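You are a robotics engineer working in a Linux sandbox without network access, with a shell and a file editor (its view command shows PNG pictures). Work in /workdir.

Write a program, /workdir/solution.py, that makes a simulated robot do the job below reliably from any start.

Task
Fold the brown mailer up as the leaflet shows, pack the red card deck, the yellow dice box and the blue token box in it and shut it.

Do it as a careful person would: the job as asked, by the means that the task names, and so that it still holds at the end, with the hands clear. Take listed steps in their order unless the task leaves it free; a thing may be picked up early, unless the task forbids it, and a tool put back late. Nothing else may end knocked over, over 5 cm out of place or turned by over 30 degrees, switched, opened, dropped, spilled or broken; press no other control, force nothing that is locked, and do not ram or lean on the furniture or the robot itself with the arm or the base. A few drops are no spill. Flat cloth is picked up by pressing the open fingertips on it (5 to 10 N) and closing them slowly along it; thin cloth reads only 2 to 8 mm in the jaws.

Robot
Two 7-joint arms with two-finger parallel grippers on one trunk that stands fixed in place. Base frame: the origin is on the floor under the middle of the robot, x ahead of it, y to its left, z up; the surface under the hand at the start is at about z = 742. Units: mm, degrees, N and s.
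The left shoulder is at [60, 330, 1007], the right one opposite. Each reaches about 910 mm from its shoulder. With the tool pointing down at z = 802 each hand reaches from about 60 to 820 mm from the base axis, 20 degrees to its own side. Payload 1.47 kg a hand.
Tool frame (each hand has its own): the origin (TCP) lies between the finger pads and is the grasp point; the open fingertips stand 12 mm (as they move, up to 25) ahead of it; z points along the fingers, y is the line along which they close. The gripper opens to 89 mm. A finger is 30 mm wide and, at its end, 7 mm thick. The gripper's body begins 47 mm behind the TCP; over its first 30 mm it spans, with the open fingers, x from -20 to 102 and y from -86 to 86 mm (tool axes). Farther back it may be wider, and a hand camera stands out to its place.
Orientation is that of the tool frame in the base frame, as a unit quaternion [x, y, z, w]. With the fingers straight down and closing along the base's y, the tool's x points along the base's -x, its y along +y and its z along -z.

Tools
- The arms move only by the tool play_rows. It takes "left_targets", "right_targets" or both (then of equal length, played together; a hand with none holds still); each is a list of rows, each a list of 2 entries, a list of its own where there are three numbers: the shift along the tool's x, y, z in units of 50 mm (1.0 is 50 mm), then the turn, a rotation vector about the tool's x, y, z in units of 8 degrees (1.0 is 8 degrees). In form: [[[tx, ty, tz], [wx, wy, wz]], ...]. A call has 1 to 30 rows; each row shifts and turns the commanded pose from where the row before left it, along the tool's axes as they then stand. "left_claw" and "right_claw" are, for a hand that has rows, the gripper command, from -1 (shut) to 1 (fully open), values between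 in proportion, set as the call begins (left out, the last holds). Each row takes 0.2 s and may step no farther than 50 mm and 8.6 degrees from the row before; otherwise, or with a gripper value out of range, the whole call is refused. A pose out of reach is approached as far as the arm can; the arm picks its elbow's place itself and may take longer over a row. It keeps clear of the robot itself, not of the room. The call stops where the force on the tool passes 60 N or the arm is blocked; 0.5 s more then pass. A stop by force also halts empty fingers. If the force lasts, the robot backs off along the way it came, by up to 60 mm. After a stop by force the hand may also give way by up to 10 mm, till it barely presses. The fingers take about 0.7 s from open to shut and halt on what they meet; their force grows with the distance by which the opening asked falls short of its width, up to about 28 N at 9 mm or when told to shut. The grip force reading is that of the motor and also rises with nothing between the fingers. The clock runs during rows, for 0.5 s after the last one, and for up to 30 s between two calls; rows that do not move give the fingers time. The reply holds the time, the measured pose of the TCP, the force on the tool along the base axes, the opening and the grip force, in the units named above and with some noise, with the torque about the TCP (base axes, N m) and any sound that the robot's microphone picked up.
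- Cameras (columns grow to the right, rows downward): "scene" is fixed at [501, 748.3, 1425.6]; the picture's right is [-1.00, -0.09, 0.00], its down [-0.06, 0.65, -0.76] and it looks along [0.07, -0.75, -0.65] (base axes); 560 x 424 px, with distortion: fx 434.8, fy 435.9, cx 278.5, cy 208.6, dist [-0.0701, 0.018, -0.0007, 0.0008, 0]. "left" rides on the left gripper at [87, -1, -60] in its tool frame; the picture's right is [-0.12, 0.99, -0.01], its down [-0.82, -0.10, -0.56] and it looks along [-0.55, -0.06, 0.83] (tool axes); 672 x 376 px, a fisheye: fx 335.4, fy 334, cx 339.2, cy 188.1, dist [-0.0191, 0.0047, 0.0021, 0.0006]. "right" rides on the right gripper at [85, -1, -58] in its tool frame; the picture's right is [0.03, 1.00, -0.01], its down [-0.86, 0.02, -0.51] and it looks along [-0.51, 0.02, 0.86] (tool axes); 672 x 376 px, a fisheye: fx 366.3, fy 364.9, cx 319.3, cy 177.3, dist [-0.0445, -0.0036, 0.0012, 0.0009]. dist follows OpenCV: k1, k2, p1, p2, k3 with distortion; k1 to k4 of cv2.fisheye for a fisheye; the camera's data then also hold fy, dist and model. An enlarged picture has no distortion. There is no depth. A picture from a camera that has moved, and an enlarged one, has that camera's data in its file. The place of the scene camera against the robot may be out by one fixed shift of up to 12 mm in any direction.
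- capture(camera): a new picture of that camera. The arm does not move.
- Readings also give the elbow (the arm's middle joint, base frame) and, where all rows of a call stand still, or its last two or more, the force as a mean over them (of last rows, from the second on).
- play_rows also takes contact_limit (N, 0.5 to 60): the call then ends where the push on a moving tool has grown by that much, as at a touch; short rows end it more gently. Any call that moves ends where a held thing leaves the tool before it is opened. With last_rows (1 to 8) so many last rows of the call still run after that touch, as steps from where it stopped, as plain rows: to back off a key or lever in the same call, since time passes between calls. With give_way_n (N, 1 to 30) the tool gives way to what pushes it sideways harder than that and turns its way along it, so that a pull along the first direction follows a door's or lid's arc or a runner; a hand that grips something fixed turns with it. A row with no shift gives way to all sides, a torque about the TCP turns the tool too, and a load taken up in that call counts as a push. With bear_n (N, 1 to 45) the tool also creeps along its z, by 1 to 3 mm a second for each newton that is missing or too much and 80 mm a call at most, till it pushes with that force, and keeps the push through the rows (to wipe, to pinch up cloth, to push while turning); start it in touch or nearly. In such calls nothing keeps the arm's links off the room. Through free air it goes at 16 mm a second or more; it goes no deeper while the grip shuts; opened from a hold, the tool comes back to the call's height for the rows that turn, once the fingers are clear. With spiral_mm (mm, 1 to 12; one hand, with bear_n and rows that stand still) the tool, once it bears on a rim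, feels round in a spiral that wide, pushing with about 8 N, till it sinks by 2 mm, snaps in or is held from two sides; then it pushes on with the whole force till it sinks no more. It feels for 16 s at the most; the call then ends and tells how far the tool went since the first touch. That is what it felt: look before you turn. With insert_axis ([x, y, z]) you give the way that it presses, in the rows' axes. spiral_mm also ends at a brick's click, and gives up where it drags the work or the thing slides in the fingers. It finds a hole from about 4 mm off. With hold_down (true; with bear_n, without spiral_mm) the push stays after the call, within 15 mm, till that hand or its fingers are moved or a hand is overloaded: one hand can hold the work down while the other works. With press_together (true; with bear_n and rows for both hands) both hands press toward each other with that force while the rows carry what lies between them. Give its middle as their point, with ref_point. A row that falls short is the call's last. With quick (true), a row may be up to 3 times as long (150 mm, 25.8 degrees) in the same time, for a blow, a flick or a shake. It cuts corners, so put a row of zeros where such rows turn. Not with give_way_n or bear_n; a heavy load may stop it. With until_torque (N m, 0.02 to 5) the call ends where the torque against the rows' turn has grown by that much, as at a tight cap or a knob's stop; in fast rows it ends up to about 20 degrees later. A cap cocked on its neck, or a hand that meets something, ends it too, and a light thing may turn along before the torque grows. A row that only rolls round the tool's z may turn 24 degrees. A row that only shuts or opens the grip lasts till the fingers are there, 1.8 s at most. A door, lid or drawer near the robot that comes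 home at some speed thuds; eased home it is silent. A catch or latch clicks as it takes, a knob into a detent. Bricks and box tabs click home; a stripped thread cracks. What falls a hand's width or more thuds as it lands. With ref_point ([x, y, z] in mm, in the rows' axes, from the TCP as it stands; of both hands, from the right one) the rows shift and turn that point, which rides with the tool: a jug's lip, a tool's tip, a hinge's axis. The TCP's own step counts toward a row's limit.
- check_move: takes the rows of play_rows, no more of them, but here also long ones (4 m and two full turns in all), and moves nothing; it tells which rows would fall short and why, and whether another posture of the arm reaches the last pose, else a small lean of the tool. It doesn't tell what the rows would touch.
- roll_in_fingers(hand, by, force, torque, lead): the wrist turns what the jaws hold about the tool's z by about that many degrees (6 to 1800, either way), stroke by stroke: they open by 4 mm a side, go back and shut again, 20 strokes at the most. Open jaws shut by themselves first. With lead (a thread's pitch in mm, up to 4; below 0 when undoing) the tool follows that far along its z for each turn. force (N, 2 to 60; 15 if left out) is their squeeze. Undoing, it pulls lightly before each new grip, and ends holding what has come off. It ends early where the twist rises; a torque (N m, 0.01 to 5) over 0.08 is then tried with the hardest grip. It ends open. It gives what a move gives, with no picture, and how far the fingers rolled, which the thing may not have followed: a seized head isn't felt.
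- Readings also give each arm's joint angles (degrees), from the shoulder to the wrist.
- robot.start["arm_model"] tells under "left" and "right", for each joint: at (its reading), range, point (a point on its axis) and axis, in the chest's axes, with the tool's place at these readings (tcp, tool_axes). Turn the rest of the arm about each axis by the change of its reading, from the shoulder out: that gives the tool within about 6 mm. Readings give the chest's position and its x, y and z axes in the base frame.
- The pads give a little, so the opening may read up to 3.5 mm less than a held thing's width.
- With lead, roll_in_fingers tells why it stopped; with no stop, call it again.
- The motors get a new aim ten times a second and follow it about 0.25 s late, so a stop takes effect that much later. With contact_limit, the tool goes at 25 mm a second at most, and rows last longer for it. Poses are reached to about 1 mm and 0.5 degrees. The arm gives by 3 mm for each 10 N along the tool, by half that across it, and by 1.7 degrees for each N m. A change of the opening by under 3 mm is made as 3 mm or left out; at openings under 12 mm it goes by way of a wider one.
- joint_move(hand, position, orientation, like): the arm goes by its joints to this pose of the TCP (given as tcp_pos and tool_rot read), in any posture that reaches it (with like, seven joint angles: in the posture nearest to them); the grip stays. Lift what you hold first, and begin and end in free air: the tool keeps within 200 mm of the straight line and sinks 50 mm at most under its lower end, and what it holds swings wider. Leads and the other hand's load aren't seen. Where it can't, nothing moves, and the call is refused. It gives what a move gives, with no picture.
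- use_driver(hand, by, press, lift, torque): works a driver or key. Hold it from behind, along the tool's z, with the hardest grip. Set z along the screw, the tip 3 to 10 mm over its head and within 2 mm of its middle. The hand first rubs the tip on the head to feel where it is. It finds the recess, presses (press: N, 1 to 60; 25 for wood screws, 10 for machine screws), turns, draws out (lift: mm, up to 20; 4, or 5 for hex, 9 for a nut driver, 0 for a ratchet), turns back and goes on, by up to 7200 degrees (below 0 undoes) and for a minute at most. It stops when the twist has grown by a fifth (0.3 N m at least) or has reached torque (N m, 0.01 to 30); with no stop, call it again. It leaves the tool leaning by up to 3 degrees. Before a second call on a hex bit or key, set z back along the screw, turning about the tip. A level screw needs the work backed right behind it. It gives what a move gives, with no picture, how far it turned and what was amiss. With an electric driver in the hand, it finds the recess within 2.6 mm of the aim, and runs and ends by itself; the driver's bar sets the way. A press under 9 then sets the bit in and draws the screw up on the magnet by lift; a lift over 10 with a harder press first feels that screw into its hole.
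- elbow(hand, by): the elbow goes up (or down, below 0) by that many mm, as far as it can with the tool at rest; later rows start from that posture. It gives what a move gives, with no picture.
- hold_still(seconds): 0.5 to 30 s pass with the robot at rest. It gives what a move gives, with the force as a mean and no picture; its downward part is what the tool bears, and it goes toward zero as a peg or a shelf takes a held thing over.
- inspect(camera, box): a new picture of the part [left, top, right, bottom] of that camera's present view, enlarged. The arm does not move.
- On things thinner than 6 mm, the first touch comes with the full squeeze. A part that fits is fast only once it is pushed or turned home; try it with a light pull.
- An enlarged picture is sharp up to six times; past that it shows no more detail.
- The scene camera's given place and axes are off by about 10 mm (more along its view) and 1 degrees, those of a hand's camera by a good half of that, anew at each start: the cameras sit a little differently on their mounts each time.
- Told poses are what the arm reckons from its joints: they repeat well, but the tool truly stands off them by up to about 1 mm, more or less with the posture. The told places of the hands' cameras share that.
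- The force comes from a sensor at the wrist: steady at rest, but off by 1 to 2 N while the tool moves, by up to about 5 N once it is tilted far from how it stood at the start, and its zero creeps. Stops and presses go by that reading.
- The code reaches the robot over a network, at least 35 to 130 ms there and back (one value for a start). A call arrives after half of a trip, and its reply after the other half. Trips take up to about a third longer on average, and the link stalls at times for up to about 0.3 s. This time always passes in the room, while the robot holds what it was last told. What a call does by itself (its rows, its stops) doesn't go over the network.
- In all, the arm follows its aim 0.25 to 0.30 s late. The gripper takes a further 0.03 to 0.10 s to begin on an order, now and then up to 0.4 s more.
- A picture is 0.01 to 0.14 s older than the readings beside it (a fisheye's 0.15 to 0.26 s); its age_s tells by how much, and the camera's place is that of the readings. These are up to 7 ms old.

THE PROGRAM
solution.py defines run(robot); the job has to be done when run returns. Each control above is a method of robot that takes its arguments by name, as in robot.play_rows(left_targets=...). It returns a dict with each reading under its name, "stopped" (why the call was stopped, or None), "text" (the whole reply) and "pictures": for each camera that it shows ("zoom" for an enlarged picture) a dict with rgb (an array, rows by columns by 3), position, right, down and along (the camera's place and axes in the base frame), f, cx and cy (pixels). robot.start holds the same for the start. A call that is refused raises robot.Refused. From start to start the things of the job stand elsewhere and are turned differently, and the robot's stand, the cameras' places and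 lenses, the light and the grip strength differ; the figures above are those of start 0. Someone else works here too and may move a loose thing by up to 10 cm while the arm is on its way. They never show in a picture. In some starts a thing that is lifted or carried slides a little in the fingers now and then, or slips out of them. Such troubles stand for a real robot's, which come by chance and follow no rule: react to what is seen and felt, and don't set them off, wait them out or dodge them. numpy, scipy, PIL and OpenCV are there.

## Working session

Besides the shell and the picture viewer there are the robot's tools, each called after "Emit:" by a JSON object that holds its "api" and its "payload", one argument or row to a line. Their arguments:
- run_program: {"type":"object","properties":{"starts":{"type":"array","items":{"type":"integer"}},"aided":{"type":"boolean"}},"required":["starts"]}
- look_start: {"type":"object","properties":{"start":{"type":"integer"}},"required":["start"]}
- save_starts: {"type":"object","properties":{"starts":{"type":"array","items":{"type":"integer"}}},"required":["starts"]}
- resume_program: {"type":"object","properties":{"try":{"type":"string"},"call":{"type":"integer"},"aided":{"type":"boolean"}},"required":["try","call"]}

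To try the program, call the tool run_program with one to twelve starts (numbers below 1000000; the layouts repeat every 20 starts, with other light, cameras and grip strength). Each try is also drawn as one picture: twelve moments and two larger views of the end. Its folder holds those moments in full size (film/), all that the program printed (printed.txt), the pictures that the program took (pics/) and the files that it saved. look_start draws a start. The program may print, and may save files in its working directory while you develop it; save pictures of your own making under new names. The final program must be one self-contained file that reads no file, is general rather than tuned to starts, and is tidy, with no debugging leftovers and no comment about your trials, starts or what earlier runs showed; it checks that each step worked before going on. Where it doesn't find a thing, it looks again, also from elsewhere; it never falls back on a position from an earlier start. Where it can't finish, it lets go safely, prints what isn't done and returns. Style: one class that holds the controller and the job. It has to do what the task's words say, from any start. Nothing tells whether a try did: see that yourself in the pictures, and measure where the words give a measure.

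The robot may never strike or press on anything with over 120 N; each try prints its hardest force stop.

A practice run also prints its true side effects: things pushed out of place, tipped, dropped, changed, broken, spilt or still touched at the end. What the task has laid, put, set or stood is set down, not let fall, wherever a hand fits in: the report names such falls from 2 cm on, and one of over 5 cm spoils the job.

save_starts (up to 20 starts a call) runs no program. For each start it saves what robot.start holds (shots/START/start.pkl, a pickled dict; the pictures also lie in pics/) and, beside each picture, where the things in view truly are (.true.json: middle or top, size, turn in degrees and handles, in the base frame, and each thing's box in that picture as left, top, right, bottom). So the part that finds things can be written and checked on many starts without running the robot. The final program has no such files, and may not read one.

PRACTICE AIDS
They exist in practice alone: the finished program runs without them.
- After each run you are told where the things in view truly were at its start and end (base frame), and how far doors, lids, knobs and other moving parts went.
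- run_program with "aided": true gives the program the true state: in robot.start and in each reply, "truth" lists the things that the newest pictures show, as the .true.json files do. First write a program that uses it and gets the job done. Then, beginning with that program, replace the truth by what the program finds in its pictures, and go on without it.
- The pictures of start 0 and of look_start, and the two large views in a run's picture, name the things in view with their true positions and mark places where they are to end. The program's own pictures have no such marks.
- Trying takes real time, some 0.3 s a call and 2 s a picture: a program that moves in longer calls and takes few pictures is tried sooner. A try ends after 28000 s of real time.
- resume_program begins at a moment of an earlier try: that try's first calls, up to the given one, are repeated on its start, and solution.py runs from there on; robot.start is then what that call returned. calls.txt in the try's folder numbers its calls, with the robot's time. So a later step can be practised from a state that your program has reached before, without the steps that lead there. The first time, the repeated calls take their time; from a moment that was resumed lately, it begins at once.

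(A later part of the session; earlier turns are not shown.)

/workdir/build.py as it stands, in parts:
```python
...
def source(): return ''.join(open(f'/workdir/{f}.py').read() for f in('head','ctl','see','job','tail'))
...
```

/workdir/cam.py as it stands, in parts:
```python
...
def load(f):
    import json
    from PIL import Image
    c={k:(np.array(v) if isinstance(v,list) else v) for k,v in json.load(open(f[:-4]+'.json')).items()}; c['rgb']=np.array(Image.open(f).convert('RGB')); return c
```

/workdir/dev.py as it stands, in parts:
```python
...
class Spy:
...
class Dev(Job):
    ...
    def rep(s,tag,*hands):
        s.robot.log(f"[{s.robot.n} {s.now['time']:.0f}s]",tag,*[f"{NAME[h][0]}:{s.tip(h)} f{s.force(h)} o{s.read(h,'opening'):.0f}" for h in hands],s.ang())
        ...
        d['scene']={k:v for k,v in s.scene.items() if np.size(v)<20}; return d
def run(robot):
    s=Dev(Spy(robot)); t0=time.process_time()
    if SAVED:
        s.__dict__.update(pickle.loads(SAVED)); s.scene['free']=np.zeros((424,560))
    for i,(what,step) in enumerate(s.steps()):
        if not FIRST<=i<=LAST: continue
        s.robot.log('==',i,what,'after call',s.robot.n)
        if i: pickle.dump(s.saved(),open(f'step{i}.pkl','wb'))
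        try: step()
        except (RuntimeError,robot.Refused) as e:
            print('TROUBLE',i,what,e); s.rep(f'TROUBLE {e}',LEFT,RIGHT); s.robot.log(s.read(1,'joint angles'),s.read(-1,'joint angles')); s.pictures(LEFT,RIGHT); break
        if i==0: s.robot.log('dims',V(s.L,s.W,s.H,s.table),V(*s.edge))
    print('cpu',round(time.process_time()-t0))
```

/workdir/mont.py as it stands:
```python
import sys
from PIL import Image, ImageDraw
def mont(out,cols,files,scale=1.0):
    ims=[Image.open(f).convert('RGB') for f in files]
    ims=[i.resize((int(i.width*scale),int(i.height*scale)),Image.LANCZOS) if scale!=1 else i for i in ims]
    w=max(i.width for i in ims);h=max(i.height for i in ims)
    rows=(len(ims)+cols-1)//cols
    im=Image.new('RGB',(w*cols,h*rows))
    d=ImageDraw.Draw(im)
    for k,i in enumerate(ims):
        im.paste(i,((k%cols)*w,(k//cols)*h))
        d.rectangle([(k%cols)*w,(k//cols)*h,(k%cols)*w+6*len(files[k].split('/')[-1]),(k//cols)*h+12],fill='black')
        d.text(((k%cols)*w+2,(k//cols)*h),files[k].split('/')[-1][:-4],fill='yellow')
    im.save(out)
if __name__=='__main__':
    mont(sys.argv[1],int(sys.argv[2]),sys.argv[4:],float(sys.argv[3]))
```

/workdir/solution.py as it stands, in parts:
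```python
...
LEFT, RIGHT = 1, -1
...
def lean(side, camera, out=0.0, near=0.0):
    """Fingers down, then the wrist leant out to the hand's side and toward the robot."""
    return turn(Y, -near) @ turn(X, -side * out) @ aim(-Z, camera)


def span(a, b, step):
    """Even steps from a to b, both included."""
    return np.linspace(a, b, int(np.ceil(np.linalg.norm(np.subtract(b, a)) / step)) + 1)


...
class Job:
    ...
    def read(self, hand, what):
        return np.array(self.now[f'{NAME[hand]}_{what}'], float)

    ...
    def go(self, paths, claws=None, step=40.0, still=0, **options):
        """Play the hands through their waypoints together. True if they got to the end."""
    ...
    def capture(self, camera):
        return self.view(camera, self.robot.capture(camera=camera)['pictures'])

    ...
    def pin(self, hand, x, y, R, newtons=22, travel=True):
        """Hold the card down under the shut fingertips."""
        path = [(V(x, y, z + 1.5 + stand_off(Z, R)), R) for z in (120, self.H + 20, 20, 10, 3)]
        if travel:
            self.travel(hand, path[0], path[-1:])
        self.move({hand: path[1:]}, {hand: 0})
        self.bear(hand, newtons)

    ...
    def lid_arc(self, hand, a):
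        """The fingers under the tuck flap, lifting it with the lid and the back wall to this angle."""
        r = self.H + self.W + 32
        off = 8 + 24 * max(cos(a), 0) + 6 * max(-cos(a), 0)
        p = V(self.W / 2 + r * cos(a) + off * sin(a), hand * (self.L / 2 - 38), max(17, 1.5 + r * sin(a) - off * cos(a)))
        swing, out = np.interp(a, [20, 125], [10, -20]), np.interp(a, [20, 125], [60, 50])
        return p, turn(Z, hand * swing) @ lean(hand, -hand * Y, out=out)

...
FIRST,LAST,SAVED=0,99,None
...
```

```bash
cd /workdir && cat runs/047_start3/log.txt | cut -c1-210 | grep -v items | head -120
```

```text
== 0 finding the mailer after call 0
   # 24 ['stopped in row 13 (right hand): the force on the tool changed by as much as was asked; the commanded']
[29 50s] LOOK 0.97 [ 552.7 -157.7  -10.3] err[-0.3  0.3 -0.3]
dims [188.  112.6  69.4 741.6] [460.   -8.2]
== 1 raising the front and back walls after call 29
[33 52s] LOOK 0.98 [ 552.7 -157.7  -10.4] err[-0.3  0.3 -0.4]
[34 52s] slide blue token box to [670.  195.  741.6]  M=[ 0.4 -0.2  1.4] 0 t0
[40 63s] on item l:[231.  255.   20.5] f[-1.5 -0.3  3.7] o0  M=[ 0.4 -0.2  1.4] 0 t0
[41 67s] slid l:[ 54.6 368.2  20.6] f[ 0.4 -0.6  7.1] o0  M=[ 0.4 -0.2  1.4] 0 t0
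[47 72s] LOOK 0.97 [ 552.6 -157.7  -10.4] err[-0.4  0.3 -0.4]
[48 72s] slide yellow dice box to [ 450.  -520.   741.6]  M=[ 0.4 -0.2  1.4] 0 t0
[54 83s] on item r:[ -24.6 -334.4   15.8] f[-2.6 -0.4  5.5] o0  M=[ 0.4 -0.2  1.4] 0 t0
[55 85s] slid r:[ -34.1 -375.7   15.7] f[0.1 0.8 7.7] o0  M=[ 0.4 -0.2  1.4] 0 t0
[61 90s] LOOK 0.98 [ 552.7 -157.9  -10.3] err[-0.3  0.1 -0.3]
[62 90s] slide red card deck to [ 645.  -470.   741.6]  M=[ 0.3 -0.1  1.4] 0 t0
[68 100s] on item r:[ 118.1 -238.2   14.2] f[-2.4 -0.3  5. ] o0  M=[ 0.3 -0.1  1.4] 0 t0
[69 102s] slid r:[ 147.8 -288.    14.3] f[-1.6  2.8  7.5] o0  M=[ 0.3 -0.1  1.4] 0 t0
[75 108s] LOOK 0.97 [ 552.7 -157.7  -10.3] err[-0.3  0.3 -0.3]
[81 113s] LOOK 0.99 [ 552.6 -157.6  -10.3] err[-0.4  0.4 -0.3]
[84 119s] dragged l:[  2.8 127.5  -8.6] f[ 4.   1.4 13.9] o82  M=[12.7 -2.5  1.4] 1 t0
   # 85 ['stopped in row 2 (left hand): the held thing left the tool; the commanded pose is now the measured o']
[93 127s] LOOK 0.98 [ 522.7 -160.9   -6.3] err[-0.3  0.1 -0.3]
[98 132s] LOOK 0.99 [ 522.8 -161.1   -6.3] err[-0.2 -0.1 -0.3]
[101 138s] dragged r:[   1.5 -127.3   -8.1] f[ 3.5 -0.8 12.4] o82  M=[4.1 1.3 1.4] 0 t0
   # 102 ['stopped in row 2 (right hand): the held thing left the tool; the commanded pose is now the measured ']
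[109 145s] LOOK 0.98 [ 517.5 -156.8   -8. ] err[-0.5  0.2  0. ]
[115 162s] 80 l:[-76.6  28.9  52.1] f[-3.4 -1.7 -2.1] o0 r:[ 36.1 -42.2   2.1] f[-3.9 -2.2 27.4] o0 FW=75 M=[6.2 2.7 1.4] -1 t0
[116 165s] 150 l:[-15.6  28.1  37.9] f[-7.3  2.   6.6] o0 r:[ 36.1 -42.2   2.1] f[-3.7 -2.  27.1] o0 FW=139 LFE=-8 RFE=-8 M=[6.2 2.7 1.4] -1 t0
[118 173s] far l:[-3.5 27.1 21.5] f[-16.8   9.5  24.1] o0 r:[ 36.9 -42.4   2.3] f[-2.4 -3.  27.5] o0 FW=162 LFE=-79 RFE=-79 M=[8.4 2.  1.4] -2 t0
[126 185s] LOOK 0.98 [ 523.8 -156.1   -9.9] err[ 0.8 -0.1  0.1] FW=95 LFE=-44 RFE=-44
[130 188s] LOOK 0.98 [ 523.8 -156.1   -9.9] err[ 0.8 -0.1  0.1] FW=95 LFE=-44 RFE=-44
[135 196s] pinched r:[-56.4 -38.9  47.2] f[-0.1  0.3 -0.2] o3 LFE=-44 RFE=-44 M=[-0.8 -0.   1.4] -0 t0
[140 199s] LOOK 0.94 [ 489.1 -157.8    8.7] err[ 0.1  0.2 -0.3] LFE=-44 RFE=-42
[142 204s] tilted r:[-56.2 -49.5  90.4] f[ 0.1  0.3 -0.8] o3 FW=86 LFE=-44 RFE=-44 ROW=4 RWT=2 M=[-1.   0.9 52.4] 0 t16
[148 214s] pinned r:[  2.2 -29.4   7.1] f[-6.4 -1.5 18.4] o0 BW=7 FW=94 LFE=-44 L=5 RFE=-44 M=[-10.   -4.8   1.4] -2 t0
[149 219s] 66 l:[155.1  52.5 188.4] f[-0.4 -0.2 -0.7] o0 BW=58 FW=94 L=11 RFE=-44 TF=3 M=[-8.  -5.1  1.4] -3 t0
[155 224s] LOOK 0.98 [ 481.2 -164.3    6.2] err[0.2 0.7 0.2] FW=94 BW=29 LFE=-44 RWT=3 RFE=-43
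[159 236s] 128 l:[-69.9  53.1 174.9] f[-0.8  0.8 -0.5] o0 FW=94 LFE=-44 L=8 RBE=-3 RFE=-44 ROW=2 RWT=2 TF=2 M=[-0.3 -1.7 12.4] -0 t5
[161 240s] 150 l:[17.9 16.6 40.6] f[4.4 1.1 7.2] o0 r:[  17.3 -208.4    2.2] f[-8.  -0.3 23.3] o0 BW=138 FW=94 LBE=-3 LFE=-44 L=2 RBE=-3 M=[-4.3 -1.3  1.4] 2 t0
[163 248s] far l:[ 7.4 16.1 23.8] f[ 6.   8.5 30.1] o0 r:[  17.4 -208.4    2.2] f[-7.4 -0.6 21.9] o0 BW=161 FW=74 LBE=-70 LFE=-44 L=-17 RBE=-70 M=[-4.3 -1.3  1.4] 2 t0
[172 262s] LOOK 0.98 [ 476.1 -165.6    7.5] err[ 0.1  0.4 -0.5] FW=76 BW=93 L=-3 LFE=-43 LBE=-37 RFE=-44 RBE=-38
== 2 folding the right ears after call 172
[176 271s] pinched l:[-56.2  39.   47.5] f[-0.9 -0.2 -0.3] o3 LBE=-36 LFE=-44 L=-3 RFE=-44 M=[-0.   0.6  1.4] 0 t0
[181 275s] LOOK 0.87 [546.  -49.8  -0.2] err[ 1.   0.2 -0.2] FW=83(90) L=-6 LFE=-41 LBE=-36 RFE=-41 RBE=-36
[185 292s] far r:[ 40.5 -61.4  27.4] f[-1.1 -0.2 -0.9] o0 BW=78 LFE=-43 L=-4 RBE=151 RFE=-44 M=[1.  0.8 1.4] 1 t0
[191 311s] far r:[-31.8 -63.4  27.8] f[ 0.9 -0.1 -0.8] o0 BW=80 LFE=-43 RFE=154 M=[-1.  -0.2  1.4] 0 t0
[198 318s] LOOK 0.88 [545.9 -49.8  -0.3] err[ 0.9  0.2 -0.3] FW=84(90) BW=82 L=-7(-4) LFE=-40(-43) LBE=-33
== 3 folding the left ears after call 198
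[205 326s] LOOK 0.98 [545.6 -49.9  -0.1] err[ 0.6  0.1 -0.1] BW=81 L=-6 LFE=-43 LBE=-33
[209 334s] pinched r:[-56.7 -38.4  47.1] f[-0.1  0.1 -0.7] o3 BW=80 LFE=-43 L=-4 M=[-0.6 -0.1  1.4] 0 t0
[214 338s] LOOK 0.97 [ 521.2 -200.1   -0.1] err[ 0.2  0.9 -0.1] BW=80 L=-6 LFE=-44 LBE=-32 RWT=2(-0)
[218 355s] far l:[39.4 62.4 26.8] f[-2.6  0.4 -1. ] o0 BW=74 LBE=145 LFE=-43 RBE=88 M=[ 0.8 -0.9  1.4] -1 t0
[224 374s] far l:[-31.9  64.   28.3] f[-0.8 -0.2 -1.3] o0 BW=75 LBE=84 LFE=153 RBE=88 M=[-1.2 -0.9  1.4] 0 t0
[231 381s] LOOK 0.97 [ 521.2 -200.1   -0.1] err[ 0.2  0.9 -0.1] BW=76 L=-6 TF=3 LBE=88(84) RWT=2(-0) RBE=91(88)
== 4 rolling the left side wall after call 231
[235 389s] down l:[ -5.1 230.8  11.2] f[-1.6 -0.4 -1.3] o0 r:[-56.7 -37.6  47.2] f[ 0.2 -0.3 -0.2] o3 BW=75 LBE=84 LIW=4 LOW=9 LWT=5 RBE=88 M=[-0.2  0.1  1.4] 0 t0
[236 392s] 85 l:[ -7.9 110.8 126.3] f[ 0.2  0.5 -0.4] o0 BW=75 LBE=87 LIW=6 LOW=82 LWT=7 RBE=88 M=[-1.2 -0.9  1.4] 0 t0
[241 404s] nudge l:[ 59.1 106.6 130.7] f[-0.1 -0.4 -0.2] o0 BW=92 FW=92 LBE=88 LLW=4 RBE=88 M=[-2.2  0.1  4.4] 0 t2
[247 409s] LOOK 0.94 [ 520.8 -200.    -0.2] err[ 0.8  0.  -0.2] BW=93 L=-4 LOW=35 LWT=3 LIW=3 LFE=87 RWT=2(-0) RBE=92(88)
[252 421s] astride l:[-4.5 71.3 50.3] f[-0.3 -0.7  0.9] o69 LIW=11 LWT=95 L=-3 RBE=88 M=[-0.8 -0.   1.4] 0 t0
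[256 425s] b154 l:[-4.6 80.1 21. ] f[ 0.  -0.9  2.1] o36 LIW=55 LWT=98 L=-3 RBE=88 M=[-0.8 -0.   1.4] 0 t0
[257 426s] o22 -8 l:[-5.4 84.8 21.2] f[ 0.4 -3.1 -0.4] o24 LIW=71 LWT=93 L=-3 RBE=88 M=[-0.8  2.   2.4] 0 t0
[258 429s] o0 -3 l:[-4.8 90.5 22.1] f[-0.2 -2.6 -0.1] o9 LIW=109 LWT=71 L=-3 RBE=88 M=[-0.8 -0.   2.4] 0 t0
[261 432s] off l:[-4.6 90.9 93.3] f[ 0.  -0.2 -0.5] o30 LIW=101 LWT=78 L=-3 RBE=88 M=[-0.8 -0.   1.4] 0 t0
   # 264 ['heard: click, click']
[265 439s] seated l:[-1.4 86.3 71.2] f[-4.   4.4 15.2] o0 LIW=93 LWT=86 L=-3 RBE=88 M=[-0.8 -1.   1.4] 0 t0
[271 443s] LOOK 1.00 [ 520.4 -199.3   -0. ] err[ 0.4  0.7 -0. ] L=-3 LWT=90(86) LIW=90(93) LFE=86(90) LBE=86 RWT=3(-0) RBE=92(88)
== 5 rolling the right side wall after call 271
[278 451s] LOOK 0.98 [ 520.5 -199.7   -0. ] err[ 0.5  0.3 -0. ] L=-3 LWT=90(86) LIW=90(93) RBE=93(88)
[282 459s] pinched l:[-56.9  39.   47.6] f[-0.7 -0.5 -0.7] o3 LIW=93 LWT=86 L=-3 RBE=88 M=[-0.5 -0.3  1.4] 0 t0
[287 463s] LOOK 0.94 [545.9 -30.8  -0. ] err[ 0.9  0.2 -0. ] L=-4 LWT=90(86) LIW=90(93) RBE=93(88)
[291 472s] down r:[  -4.9 -230.4   11.6] f[ 0.7 -0.7 -1.1] o0 l:[-54.9  38.4  50.6] f[-1.4  1.5  4.2] o3 LIW=93 LWT=86 L=-3 RIW=5 ROW=9 RWT=6 M=[ 1.1 -0.2  2.4] 0 t0
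[292 475s] 85 r:[  -4.2 -113.6  126.2] f[ 0.1 -1.  -0.2] o0 LIW=93 LWT=86 RIW=6 ROW=82 RWT=7 M=[ 1.1 -1.2  1.4] 0 t0
[297 487s] nudge r:[  58.2 -105.8  130. ] f[ 1.8 -1.5 -0.3] o0 LIW=93 LWT=86 L=5 RLW=8 M=[ 0.1 -1.2  3.4] 0 t2
[303 493s] LOOK 0.91 [546.8 -29.9   0.1] err[-0.2  1.1  0.1] LWT=90(86) LIW=90(93) ROW=38 RBE=93
[308 506s] astride r:[ -5.4 -71.1  50.1] f[-0.1 -0.1  1.1] o69 LIW=93 LWT=86 RIW=12 RWT=95 M=[-1.8 -2.1  1.4] -0 t0
[312 510s] b154 r:[ -4.8 -79.3  20.8] f[0.  0.4 2.3] o36 BW=88 LIW=93 LWT=86 RIW=54 RWT=98 M=[-0.8 -1.1  1.4] -0 t0
[313 512s] o22 -8 r:[ -5.2 -85.2  21.9] f[-0.3  1.7 -0.1] o25 LIW=93 LWT=86 RIW=68 RWT=95 M=[-0.8 -2.1  2.4] -0 t0
[314 513s] o0 -3 r:[ -5.1 -88.2  23.6] f[-0.8  3.  -0.4] o21 LIW=93 LWT=86 RIW=82 RWT=85 M=[-0.8 -3.1  2.4] -0 t1
[315 515s] o0 6 r:[ -5.9 -95.7  23.4] f[-1.5  6.2 -0.5] o9 LIW=93 LWT=86 RIW=109 RWT=71 M=[-1.8 -5.1  2.4] -0 t0
[318 519s] off r:[ -5.  -90.6  92.8] f[-0.2 -0.5 -0.4] o30 LIW=93 LWT=86 RIW=101 RWT=78 M=[-0.8 -1.1  1.4] -0 t0
   # 321 ['heard: click, click']
[322 526s] seated r:[ -1.9 -86.7  71.4] f[-5.9 -2.2 15.4] o0 LIW=93 LWT=86 RIW=93 RWT=87 M=[-0.8 -0.1  1.4] -0 t0
[328 530s] LOOK 0.95 [546.9 -30.2   0.1] err[0.9 0.8 0.1] LWT=90(86) LIW=90(93) RWT=90(87) RFE=85(90) RBE=93
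== 6 setting the mailer down after call 328
[333 534s] LOOK 0.91 [544.7 -69.1   0. ] err[0.7 0.9 0. ] L=-3 LWT=90(86) LIW=90(93) RWT=90(87)
[340 541s] LOOK 1.00 [544.6 -69.3   0.2] err[0.6 0.7 0.2] LWT=90(86) RWT=90(87) RIW=90(93)
== 7 packing the red card deck after call 340
[344 543s] LOOK 1.00 [544.6 -69.3   0.2] err[0.6 0.7 0.2] LWT=90(86) RWT=90(87) RIW=90(93)
[352 555s] grasp r:[ 100.3 -398.3    2.5] f[-0.4 -0.2  0.2] o56 LWT=86 L=-2 RIW=93 RWT=87 M=[-0.6 -0.7  1.4] -0 t0
   # 356 ['stopped in row 17 (right hand): the force on the tool changed by as much as was asked; the commanded']
[356 565s] set r:[6.6 1.1 5.5] f[ 0.2 -0.1  0. ] o56 LIW=93 LWT=86 L=-2 RIW=93 RWT=87 M=[-0.6  0.3  1.4] -0 t0
== 8 packing the yellow dice box after call 360
[364 573s] LOOK 1.00 [545.  -69.1   0.2] err[ 1.  -0.1  0.2] LWT=90(86) LIW=90(93) RWT=90(87) RIW=90(93)
[372 586s] grasp r:[ -92.8 -448.3    5.4] f[-0.1 -0.5 -0.2] o33 LWT=86 L=-2 RIW=93 RWT=87 M=[-1.   0.1  1.4] -0 t0
   # 377 ['stopped in row 14 (right hand): the force on the tool changed by as much as was asked; the commanded']
[377 598s] set r:[ 7.9  0.5 23.4] f[-0.  -0.2  0.7] o33 LIW=93 LWT=86 L=-2 RIW=93 RWT=87 M=[0.  0.1 1.4] -0 t0
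== 9 packing the blue token box after call 381
[385 606s] LOOK 0.99 [545.4 -68.7   0.1] err[0.4 0.3 0.1] LWT=90(86) LIW=90(93) RWT=90(87) RIW=90(93)
[393 618s] grasp l:[127.5 263.    3.4] f[-0.1 -0.4 -0.3] o48 LIW=93 LWT=86 L=-2 RWT=87 M=[-0.4 -0.3  1.4] -0 t0
   # 397 ['stopped in row 10 (left hand): the force on the tool changed by as much as was asked; the commanded ']
[397 628s] set l:[ 7.  -0.3 38.5] f[-0.  -0.4  0.4] o48 LIW=93 LWT=86 L=-2 RIW=93 RWT=87 M=[-0.4 -0.3  1.4] -0 t0
== 10 folding the right wing after call 401
[405 641s] pinched l:[-56.4  39.2  47.7] f[-0.9 -0.6 -0.5] o3 LIW=93 LWT=86 L=-2 RIW=93 RWT=87 M=[-0.4 -0.3  1.4] -0 t0
[410 644s] LOOK 0.95 [546.2 -29.9  -0.1] err[ 0.2  1.1 -0.1] LWT=90(86) LIW=90(93) RWT=90(87) RIW=90(93)
[413 653s] b115 r:[ 48.  -65.8 123.8] f[ 0.9 -2.6 -1.1] o54 LIW=93 LWT=86 RIW=93 RLW=123 RWT=87 M=[-0.2 -0.1  2.4] 0 t0
[417 662s] b162 r:[ 53.1 -46.6 123.9] f[-0.  -1.8 -1. ] o17 LIW=93 LWT=86 L=-2 RIW=93 RLW=160 RWT=87 M=[-0.2  0.9  1.4] 1 t0
[425 670s] LOOK 0.94 [546.  -29.4  -0.1] err[ 0.   0.6 -0.1] L=-3 LWT=90(86) LIW=90(93) RWT=90(87) RIW=90(93) RLW=94
== 11 folding the left wing after call 425
[432 676s] LOOK 1.00 [546.1 -29.9   0. ] err[0.1 0.1 0. ] L=-4 LWT=90(86) LIW=90(93) RWT=90(87) RIW=90(93) RLW=95
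[436 685s] pinched r:[-56.1 -10.3  47.8] f[ 0.1 -0.4  0.4] o3 LIW=93 LWT=86 L=-2 RIW=93 RLW=94 RWT=87 M=[-0.1 -0.1  1.4] -0 t0
[441 689s] LOOK 1.00 [ 521.3 -200.6   -0.2] err[ 0.3 -0.6 -0.2] LWT=90(86) LIW=90(93) RWT=90(87) RIW=90(93) RLW=95
[444 698s] b115 l:[ 48.8  66.3 124.4] f[-1.1  1.4 -1.6] o54 LIW=93 LLW=123 LWT=86 RIW=93 RWT=87 M=[-0.3 -0.4  2.4] 0 t0
[448 707s] b162 l:[ 53.1  46.9 123.9] f[-2.1 -0.  -2.1] o16 LIW=93 LLW=161 LWT=86 L=-3 RIW=93 RWT=87 M=[-0.3 -0.4  2.4] 0 t0
[456 714s] LOOK 0.99 [ 521.1 -201.2   -0.2] err[ 0.1 -0.2 -0.2] LWT=90(86) LIW=90(93) LLW=94 RWT=90(87) RIW=90(93) RLW=95
== 12 shutting the lid after call 456
[461 719s] LOOK 0.94 [545.6 -70.5  -0.2] err[ 0.6 -0.5 -0.2] LWT=90(86) LIW=90(93) LLW=94 RWT=90(87) RIW=90(93) RLW=95
[468 726s] LOOK 0.95 [545.6 -69.8  -0.1] err[ 0.6  0.2 -0.1] L=-3 LWT=90(86) LIW=90(93) LLW=94 RWT=90(87) RIW=90(93) RLW=94
[471 734s] steady r:[ -4.8 -87.2  73.8] f[-3.7 -1.3 14.4] o0 LLW=94 LWT=86 L=-2 RIW=93 RLW=94 RWT=87 M=[-0.6 -0.2  1.4] 0 t0
[474 741s] pinched l:[ 63.3  64.  200.6] f[-2.4 -1.  -1.3] o3 LLW=94 LWT=86 L=-3 RIW=93 RLW=94 RWT=87 M=[-0.6 -0.2  1.4] 0 t0
```

```bash
cd /workdir
cat > xb.py <<'EOF'
"""xb.py rundir pkl expfile : resume experiment"""
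import sys,pickle,build
d=pickle.load(open(f'runs/{sys.argv[1]}/{sys.argv[2]}.pkl','rb')); d.pop('now',0); d.pop('truth',0)
s=build.source()+f"FIRST,LAST,SAVED=0,0,{pickle.dumps(d)!r}\n"+open('dev.py').read()+open(sys.argv[3]).read()+'''
def run(robot):
    s=Dev(Spy(robot)); s.__dict__.update(pickle.loads(SAVED)); s.scene['free']=np.zeros((424,560))
    try: exp(s)
    except (RuntimeError,robot.Refused) as e: print('TROUBLE',e); s.rep(f'TROUBLE {e}',LEFT,RIGHT)
'''
compile(s,'s','exec'); open('solution.py','w').write(s); print('built')
EOF
cat > x1.py <<'EOF'
def exp(s):
    s.rep('start',LEFT,RIGHT)
    s.pin(RIGHT, 15, -(s.L / 2 + 2 * s.H - 25), lean(RIGHT, X, out=15))
    s.rep('pinned',LEFT,RIGHT)
    A=span(35,128,7)
    for i in range(0,len(A),3):
        s.go({LEFT: [s.lid_arc(LEFT, a) for a in A[i:i+3]]}); s.rep(f'{A[i:i+3][-1]:.0f}',LEFT,RIGHT)
        s.robot.capture(camera='scene'); s.robot.capture(camera='left')
EOF
python3 xb.py 047_start1 look112 x1.py
```

```text
built
```

Emit:
{"api": "resume_program", "payload": {
  "try": "047_start1",
  "call": 112,
  "aided": true
}}

```text
start 1: the program ran to its end; ended at 172 s after 18 calls; force stops 0; side effects: order flap is still touched; order right inner is still touched; picture: runs/048_start1/film.png
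truly, at the start (base frame, mm): brown mailer middle [529.0, -87.0, 732.0], turned -93.0 degrees; red card deck middle [639.0, 283.0, 739.0], turned 34.0 degrees; brown mailer inside top [533.0, -88.0, 733.0], turned -93.0 degrees; yellow dice box middle [715.0, -290.0, 738.0], turned -2.0 degrees; blue token box middle [616.0, -442.0, 738.0], turned -3.0 degrees; brown mailer left front ear middle [446.0, 36.0, 732.0], turned to -0.0 degrees (shut 90.0, open 0.0); brown mailer right inner wall middle [517.0, -300.0, 732.0], turned to 0.0 degrees (shut 90.0, open 0.0); brown mailer front wall middle [439.0, -82.0, 732.0], turned to -0.0 degrees (shut 90.0, open 0.0); brown mailer left outer wall middle [536.0, 46.0, 732.0], turned to -0.0 degrees (shut 90.0, open 0.0); brown mailer left wall top middle [539.0, 86.0, 732.0], turned to 0.0 degrees (shut 90.0, open 0.0); brown mailer right wall top middle [519.0, -261.0, 732.0], turned to 0.0 degrees (shut 90.0, open 0.0); brown mailer left inner wall middle [541.0, 125.0, 732.0], turned to 0.0 degrees (shut 90.0, open 0.0); brown mailer right front ear middle [433.0, -200.0, 732.0], turned to -0.0 degrees (shut 90.0, open 0.0); brown mailer right outer wall middle [521.0, -221.0, 732.0], turned to -0.0 degrees (shut 90.0, open 0.0); brown mailer left back ear middle [625.0, 26.0, 732.0], turned to 0.0 degrees (shut 90.0, open 0.0); brown mailer right back ear middle [612.0, -210.0, 732.0], turned to 0.0 degrees (shut 90.0, open 0.0)
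truly, at the end (base frame, mm): brown mailer middle [473.0, -95.0, 740.0], turned -84.0 degrees; red card deck middle [639.0, 283.0, 739.0], turned 34.0 degrees; brown mailer inside top [477.0, -94.0, 742.0], turned -84.0 degrees; yellow dice box middle [715.0, -290.0, 738.0], turned -2.0 degrees; blue token box middle [616.0, -442.0, 738.0], turned -3.0 degrees; brown mailer right inner wall middle [496.0, -306.0, 732.0], turned to 0.3 degrees (shut 90.0, open 0.0); brown mailer right wall top middle [492.0, -267.0, 732.0], turned to 1.1 degrees (shut 90.0, open 0.0); brown mailer left lid wing middle [439.0, 9.0, 846.0], turned to 1.2 degrees (shut 90.0, open 0.0); brown mailer tuck flap middle [394.0, -114.0, 902.0], turned to 1.7 degrees (shut 90.0, open 0.0); brown mailer right outer wall middle [487.0, -228.0, 733.0], turned to 2.3 degrees (shut 90.0, open 0.0); brown mailer right back ear middle [521.0, -210.0, 762.0], turned to -2.6 degrees (shut 90.0, open 0.0); brown mailer lid middle [451.0, -104.0, 839.0], turned to 7.2 degrees (shut 90.0, open 0.0); brown mailer right lid wing middle [463.0, -216.0, 831.0], turned to 1.2 degrees (shut 90.0, open 0.0); brown mailer right front ear middle [417.0, -215.0, 769.0], turned to -43.4 degrees (shut 90.0, open 0.0); brown mailer left front ear middle [393.0, 6.0, 784.0], turned to -43.4 degrees (shut 90.0, open 0.0); brown mailer front wall middle [422.0, -103.0, 776.0], turned to 93.5 degrees (shut 90.0, open 0.0)
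truly, parts that move: brown mailer left front ear turns from 90 (shut) to 0 (open) degrees: -0 at the start, -78.9 to -0 on the way, -43.4 at the end; brown mailer right inner wall turns from 90 (shut) to 0 (open) degrees: 0 at the start, 0 to 1.7 on the way, 0.3 at the end; brown mailer front wall turns from 90 (shut) to 0 (open) degrees: -0 at the start, -0 to 161.9 on the way, 93.5 at the end; brown mailer left outer wall turns from 90 (shut) to 0 (open) degrees: -0 at the start, -0 to -0 on the way, -0 at the end; brown mailer left wall top turns from 90 (shut) to 0 (open) degrees: 0 at the start, 0 to 0.2 on the way, 0.2 at the end; brown mailer right wall top turns from 90 (shut) to 0 (open) degrees: 0 at the start, -0.1 to 2 on the way, 1.1 at the end; brown mailer left inner wall turns from 90 (shut) to 0 (open) degrees: 0 at the start, 0 to 0 on the way, 0 at the end; brown mailer right front ear turns from 90 (shut) to 0 (open) degrees: -0 at the start, -78.9 to -0 on the way, -43.4 at the end
```

```bash
cd /workdir && cat runs/048_start1/log.txt; ls runs/048_start1/pics; python3 mont.py m.png 4 0.6 runs/048_start1/pics/*.png
```

```text
[0 158s] start l:[253.7  66.3  90.2] f[ 0.9 -0.3 -1.5] o0 r:[  9.2 -24.7  91.4] f[-1.  -0.6 -0.8] o0 BW=30 FW=94 LFE=-43 L=2 RFE=-43 TF=2 M=[ 0.5 -0.   1.6] -0 t0
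[3 164s] pinned l:[253.2  66.4  90.6] f[ 1.  -0.5 -1.5] o0 r:[  15.  -219.     2.1] f[-7.9 -0.9 17.3] o0 BW=30 L=2 RFE=-43 TF=2 M=[-0.5  0.1  1.6] -0 t0
[4 166s] 48 l:[215.7  59.4 145.2] f[ 1.2  0.2 -1.3] o0 r:[  15.  -219.     2.1] f[-10.   -0.9  23. ] o0 BW=43 L=4 RFE=-43 ROW=3 TF=2 M=[-0.6 -0.9  8.6] -0 t3
[7 167s] 68 l:[149.6  58.9 193.5] f[ 1.4  0.2 -1.7] o0 r:[  15.  -219.     2.1] f[-10.3  -1.   22.9] o0 BW=62 L=8 RFE=-43 ROW=2 TF=2 M=[-0.6 -0.9 10.6] -0 t4
[10 169s] 88 l:[ 70.9  60.1 214.2] f[ 1.4 -0.1 -2.2] o0 r:[  15.  -219.     2.1] f[-9.1 -1.  21. ] o0 BW=84 L=8 RFE=-43 ROW=2 TF=2 M=[-0.6 -0.9  9.6] -0 t4
[13 170s] 108 l:[ -2.3  60.3 207.1] f[ 1.1  0.7 -0.9] o0 r:[  15.  -219.     2.1] f[-9.2 -0.8 21.2] o0 LFE=-43 L=8 RFE=-43 ROW=2 TF=2 M=[-0.6 -0.9  9.6] -0 t4
[16 172s] 128 l:[-67.8  59.9 176.4] f[ 1.1  1.2 -1.2] o0 r:[  15.  -219.     2.1] f[-9.5 -0.9 21.1] o0 FW=94 LFE=-43 L=7 RBE=-3 RFE=-43 ROW=2 TF=2 M=[-0.6 -0.9  9.6] -0 t4
136_zoom.json
136_zoom.png
142_scene.json
142_scene.png
143_left.json
143_left.png
145_scene.json
145_scene.png
146_left.json
146_left.png
148_scene.json
148_scene.png
149_left.json
149_left.png
151_scene.json
151_scene.png
152_left.json
152_left.png
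154_scene.json
154_scene.png
155_left.json
155_left.png
```

View /workdir/m.png

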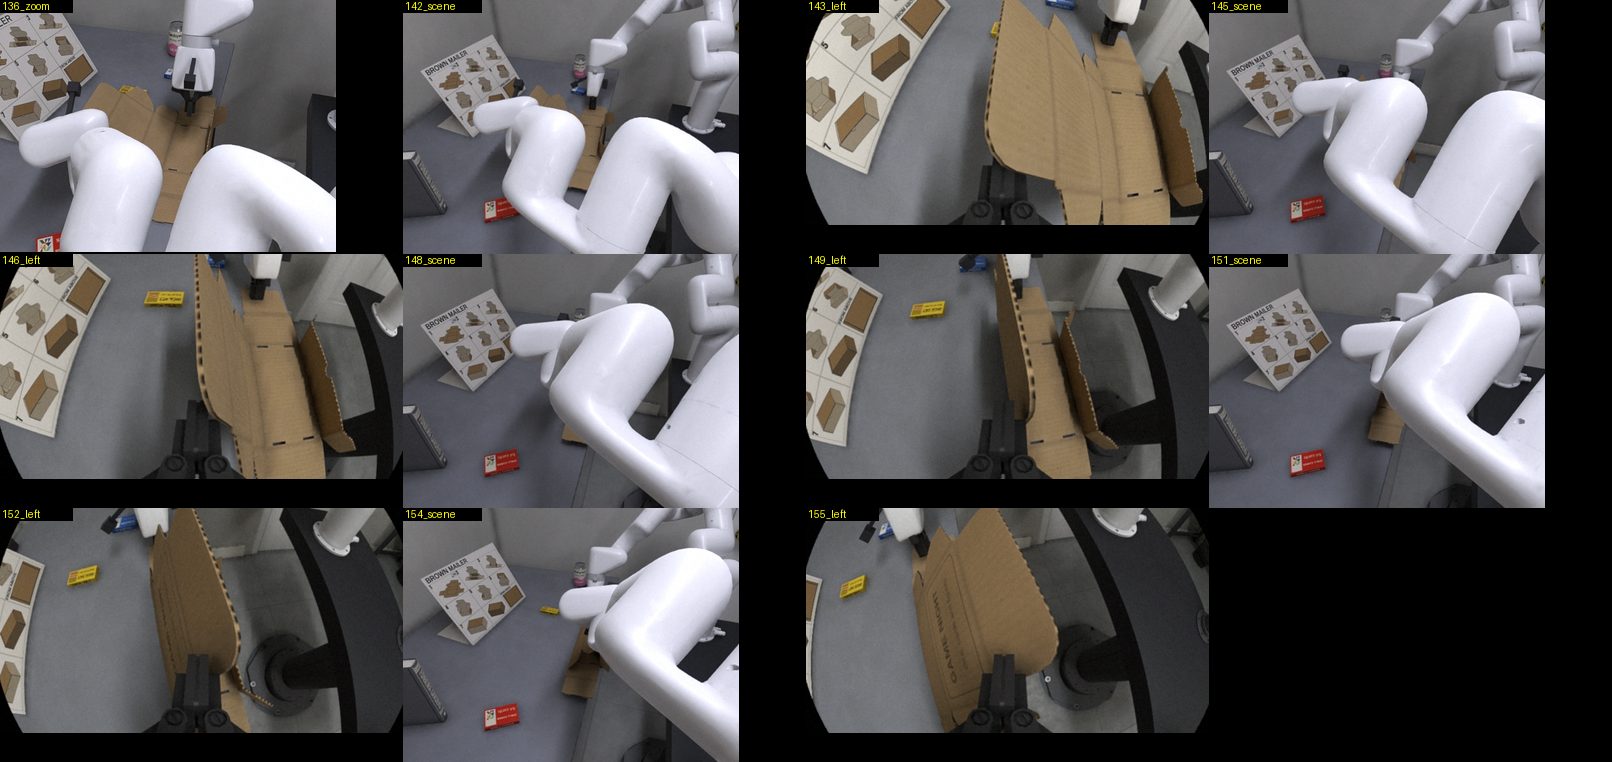

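```bash
cd /workdir && cat > x1.py <<'EOF'
def exp(s):
    s.pin(RIGHT, 15, -(s.L / 2 + 2 * s.H - 25), lean(RIGHT, X, out=15))
    s.rep('pinned',LEFT,RIGHT)
    A=span(35,128,7)
    for i,j in ((0,7),(7,20)):
        s.go({LEFT: [s.lid_arc(LEFT, a) for a in A[i:j]]}); s.rep(f'{A[i:j][-1]:.0f}',LEFT,RIGHT)
        s.robot.capture(camera='scene'); s.robot.capture(camera='left');s.robot.capture(camera='right')
EOF
python3 xb.py 047_start1 look112 x1.py
```

```text
built
```

Emit:
{"api": "resume_program", "payload": {
  "try": "047_start1",
  "call": 112,
  "aided": true
}}

```text
start 1: the program ran to its end; ended at 169 s after 11 calls; force stops 0; side effects: none; picture: runs/049_start1/film.png
truly, at the start (base frame, mm): brown mailer middle [529.0, -87.0, 732.0], turned -93.0 degrees; red card deck middle [639.0, 283.0, 739.0], turned 34.0 degrees; brown mailer inside top [533.0, -88.0, 733.0], turned -93.0 degrees; yellow dice box middle [715.0, -290.0, 738.0], turned -2.0 degrees; blue token box middle [616.0, -442.0, 738.0], turned -3.0 degrees; brown mailer left front ear middle [446.0, 36.0, 732.0], turned to -0.0 degrees (shut 90.0, open 0.0); brown mailer right inner wall middle [517.0, -300.0, 732.0], turned to 0.0 degrees (shut 90.0, open 0.0); brown mailer front wall middle [439.0, -82.0, 732.0], turned to -0.0 degrees (shut 90.0, open 0.0); brown mailer left outer wall middle [536.0, 46.0, 732.0], turned to -0.0 degrees (shut 90.0, open 0.0); brown mailer left wall top middle [539.0, 86.0, 732.0], turned to 0.0 degrees (shut 90.0, open 0.0); brown mailer right wall top middle [519.0, -261.0, 732.0], turned to 0.0 degrees (shut 90.0, open 0.0); brown mailer left inner wall middle [541.0, 125.0, 732.0], turned to 0.0 degrees (shut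 90.0, open 0.0); brown mailer right front ear middle [433.0, -200.0, 732.0], turned to -0.0 degrees (shut 90.0, open 0.0); brown mailer right outer wall middle [521.0, -221.0, 732.0], turned to -0.0 degrees (shut 90.0, open 0.0); brown mailer left back ear middle [625.0, 26.0, 732.0], turned to 0.0 degrees (shut 90.0, open 0.0); brown mailer right back ear middle [612.0, -210.0, 732.0], turned to 0.0 degrees (shut 90.0, open 0.0)
truly, at the end (base frame, mm): brown mailer middle [405.0, -162.0, 754.0], turned -25.0 degrees; red card deck middle [639.0, 283.0, 739.0], turned 34.0 degrees; brown mailer inside top [407.0, -158.0, 753.0], turned -25.0 degrees; yellow dice box middle [715.0, -290.0, 738.0], turned -2.0 degrees; blue token box middle [616.0, -442.0, 738.0], turned -3.0 degrees; brown mailer right front ear middle [485.0, -253.0, 815.0], turned to -43.4 degrees (shut 90.0, open 0.0); brown mailer right wall top middle [563.0, -235.0, 754.0], turned to 0.9 degrees (shut 90.0, open 0.0); brown mailer right outer wall middle [527.0, -218.0, 754.0], turned to -0.1 degrees (shut 90.0, open 0.0); brown mailer right inner wall middle [598.0, -251.0, 756.0], turned to 1.0 degrees (shut 90.0, open 0.0); brown mailer front wall middle [391.0, -192.0, 808.0], turned to 93.0 degrees (shut 90.0, open 0.0); brown mailer right back ear middle [548.0, -135.0, 733.0], turned to 0.0 degrees (shut 90.0, open 0.0); brown mailer back wall middle [442.0, -83.0, 732.0], turned to 23.8 degrees (shut 90.0, open 0.0); brown mailer left back ear middle [334.0, -35.0, 732.0], turned to -0.0 degrees (shut 90.0, open 0.0); brown mailer left lid wing middle [377.0, 45.0, 732.0], turned to 1.0 degrees (shut 90.0, open 0.0); brown mailer lid middle [480.0, -3.0, 732.0], turned to -0.3 degrees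 (shut 90.0, open 0.0); brown mailer left front ear middle [283.0, -158.0, 814.0], turned to -43.1 degrees (shut 90.0, open 0.0)
truly, parts that move: brown mailer left front ear turns from 90 (shut) to 0 (open) degrees: -0 at the start, -43.4 to -0 on the way, -43.1 at the end; brown mailer right inner wall turns from 90 (shut) to 0 (open) degrees: 0 at the start, 0 to 1 on the way, 1 at the end; brown mailer front wall turns from 90 (shut) to 0 (open) degrees: -0 at the start, -0 to 93.5 on the way, 93 at the end; brown mailer left outer wall turns from 90 (shut) to 0 (open) degrees: -0 at the start, -0 to -0 on the way, -0 at the end; brown mailer left wall top turns from 90 (shut) to 0 (open) degrees: 0 at the start, 0 to 0 on the way, 0 at the end; brown mailer right wall top turns from 90 (shut) to 0 (open) degrees: 0 at the start, 0 to 1.1 on the way, 0.9 at the end; brown mailer left inner wall turns from 90 (shut) to 0 (open) degrees: 0 at the start, 0 to 0 on the way, 0 at the end; brown mailer right front ear turns from 90 (shut) to 0 (open) degrees: -0 at the start, -43.4 to -0 on the way, -43.4 at the end
```

```bash
cd /workdir && cat runs/049_start1/log.txt
```

```text
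[3 164s] pinned l:[253.2  66.6  90.6] f[ 0.7 -0.4 -1.3] o0 r:[  16.2 -219.4    0.2] f[-7.8 -1.  16.5] o0 BW=24 FW=93 LFE=-43 RFE=-43 M=[-75.5 -60.1  23.6] 59 t23
[4 167s] 75 l:[123.8  59.8 204.1] f[ 0.6 -0.3 -1.5] o0 r:[  16.2 -219.4    0.2] f[-9.8 -0.9 21.2] o0 BW=24 FW=93 LFE=-43 RFE=-43 M=[-75.5 -60.1  23.6] 59 t23
[8 169s] 128 l:[-68.   60.5 176.4] f[ 0.   0.1 -1.6] o0 r:[  16.3 -219.4    0.2] f[-9.4 -0.9 20.7] o0 BW=24 FW=93 LFE=-43 RFE=-43 M=[-75.5 -60.1  23.6] 59 t23
```

```bash
cd /workdir && ls runs/049_start1/film runs/048_start1/film; tail -12 runs/049_start1/calls.txt; tail -19 runs/048_start1/calls.txt | head -6; python3 mont.py m.png 4 0.75 runs/049_start1/film/0[0-7]*.png
```

```text
runs/048_start1/film:
00_0s.png
01_18s.png
02_30s.png
03_49s.png
04_69s.png
05_87s.png
06_99s.png
07_124s.png
08_147s.png
09_166s.png
10_169s.png
11_172s.png

runs/049_start1/film:
00_158s.png
01_158s.png
02_167s.png
03_167s.png
04_167s.png
05_167s.png
06_167s.png
07_169s.png
08_169s.png
09_169s.png
10_169s.png
11_169s.png
112 157.8 s inspect
113 160.1 s joint_move
114 161.9 s play_rows
115 163.9 s play_rows
116 166.8 s play_rows
117 166.9 s capture
118 166.9 s capture
119 167.0 s capture
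120 169.2 s play_rows
121 169.3 s capture
122 169.3 s capture
123 169.4 s capture
112 157.8 s inspect
113 160.1 s joint_move
114 161.9 s play_rows
115 163.9 s play_rows
116 165.9 s play_rows
117 166.0 s capture
```

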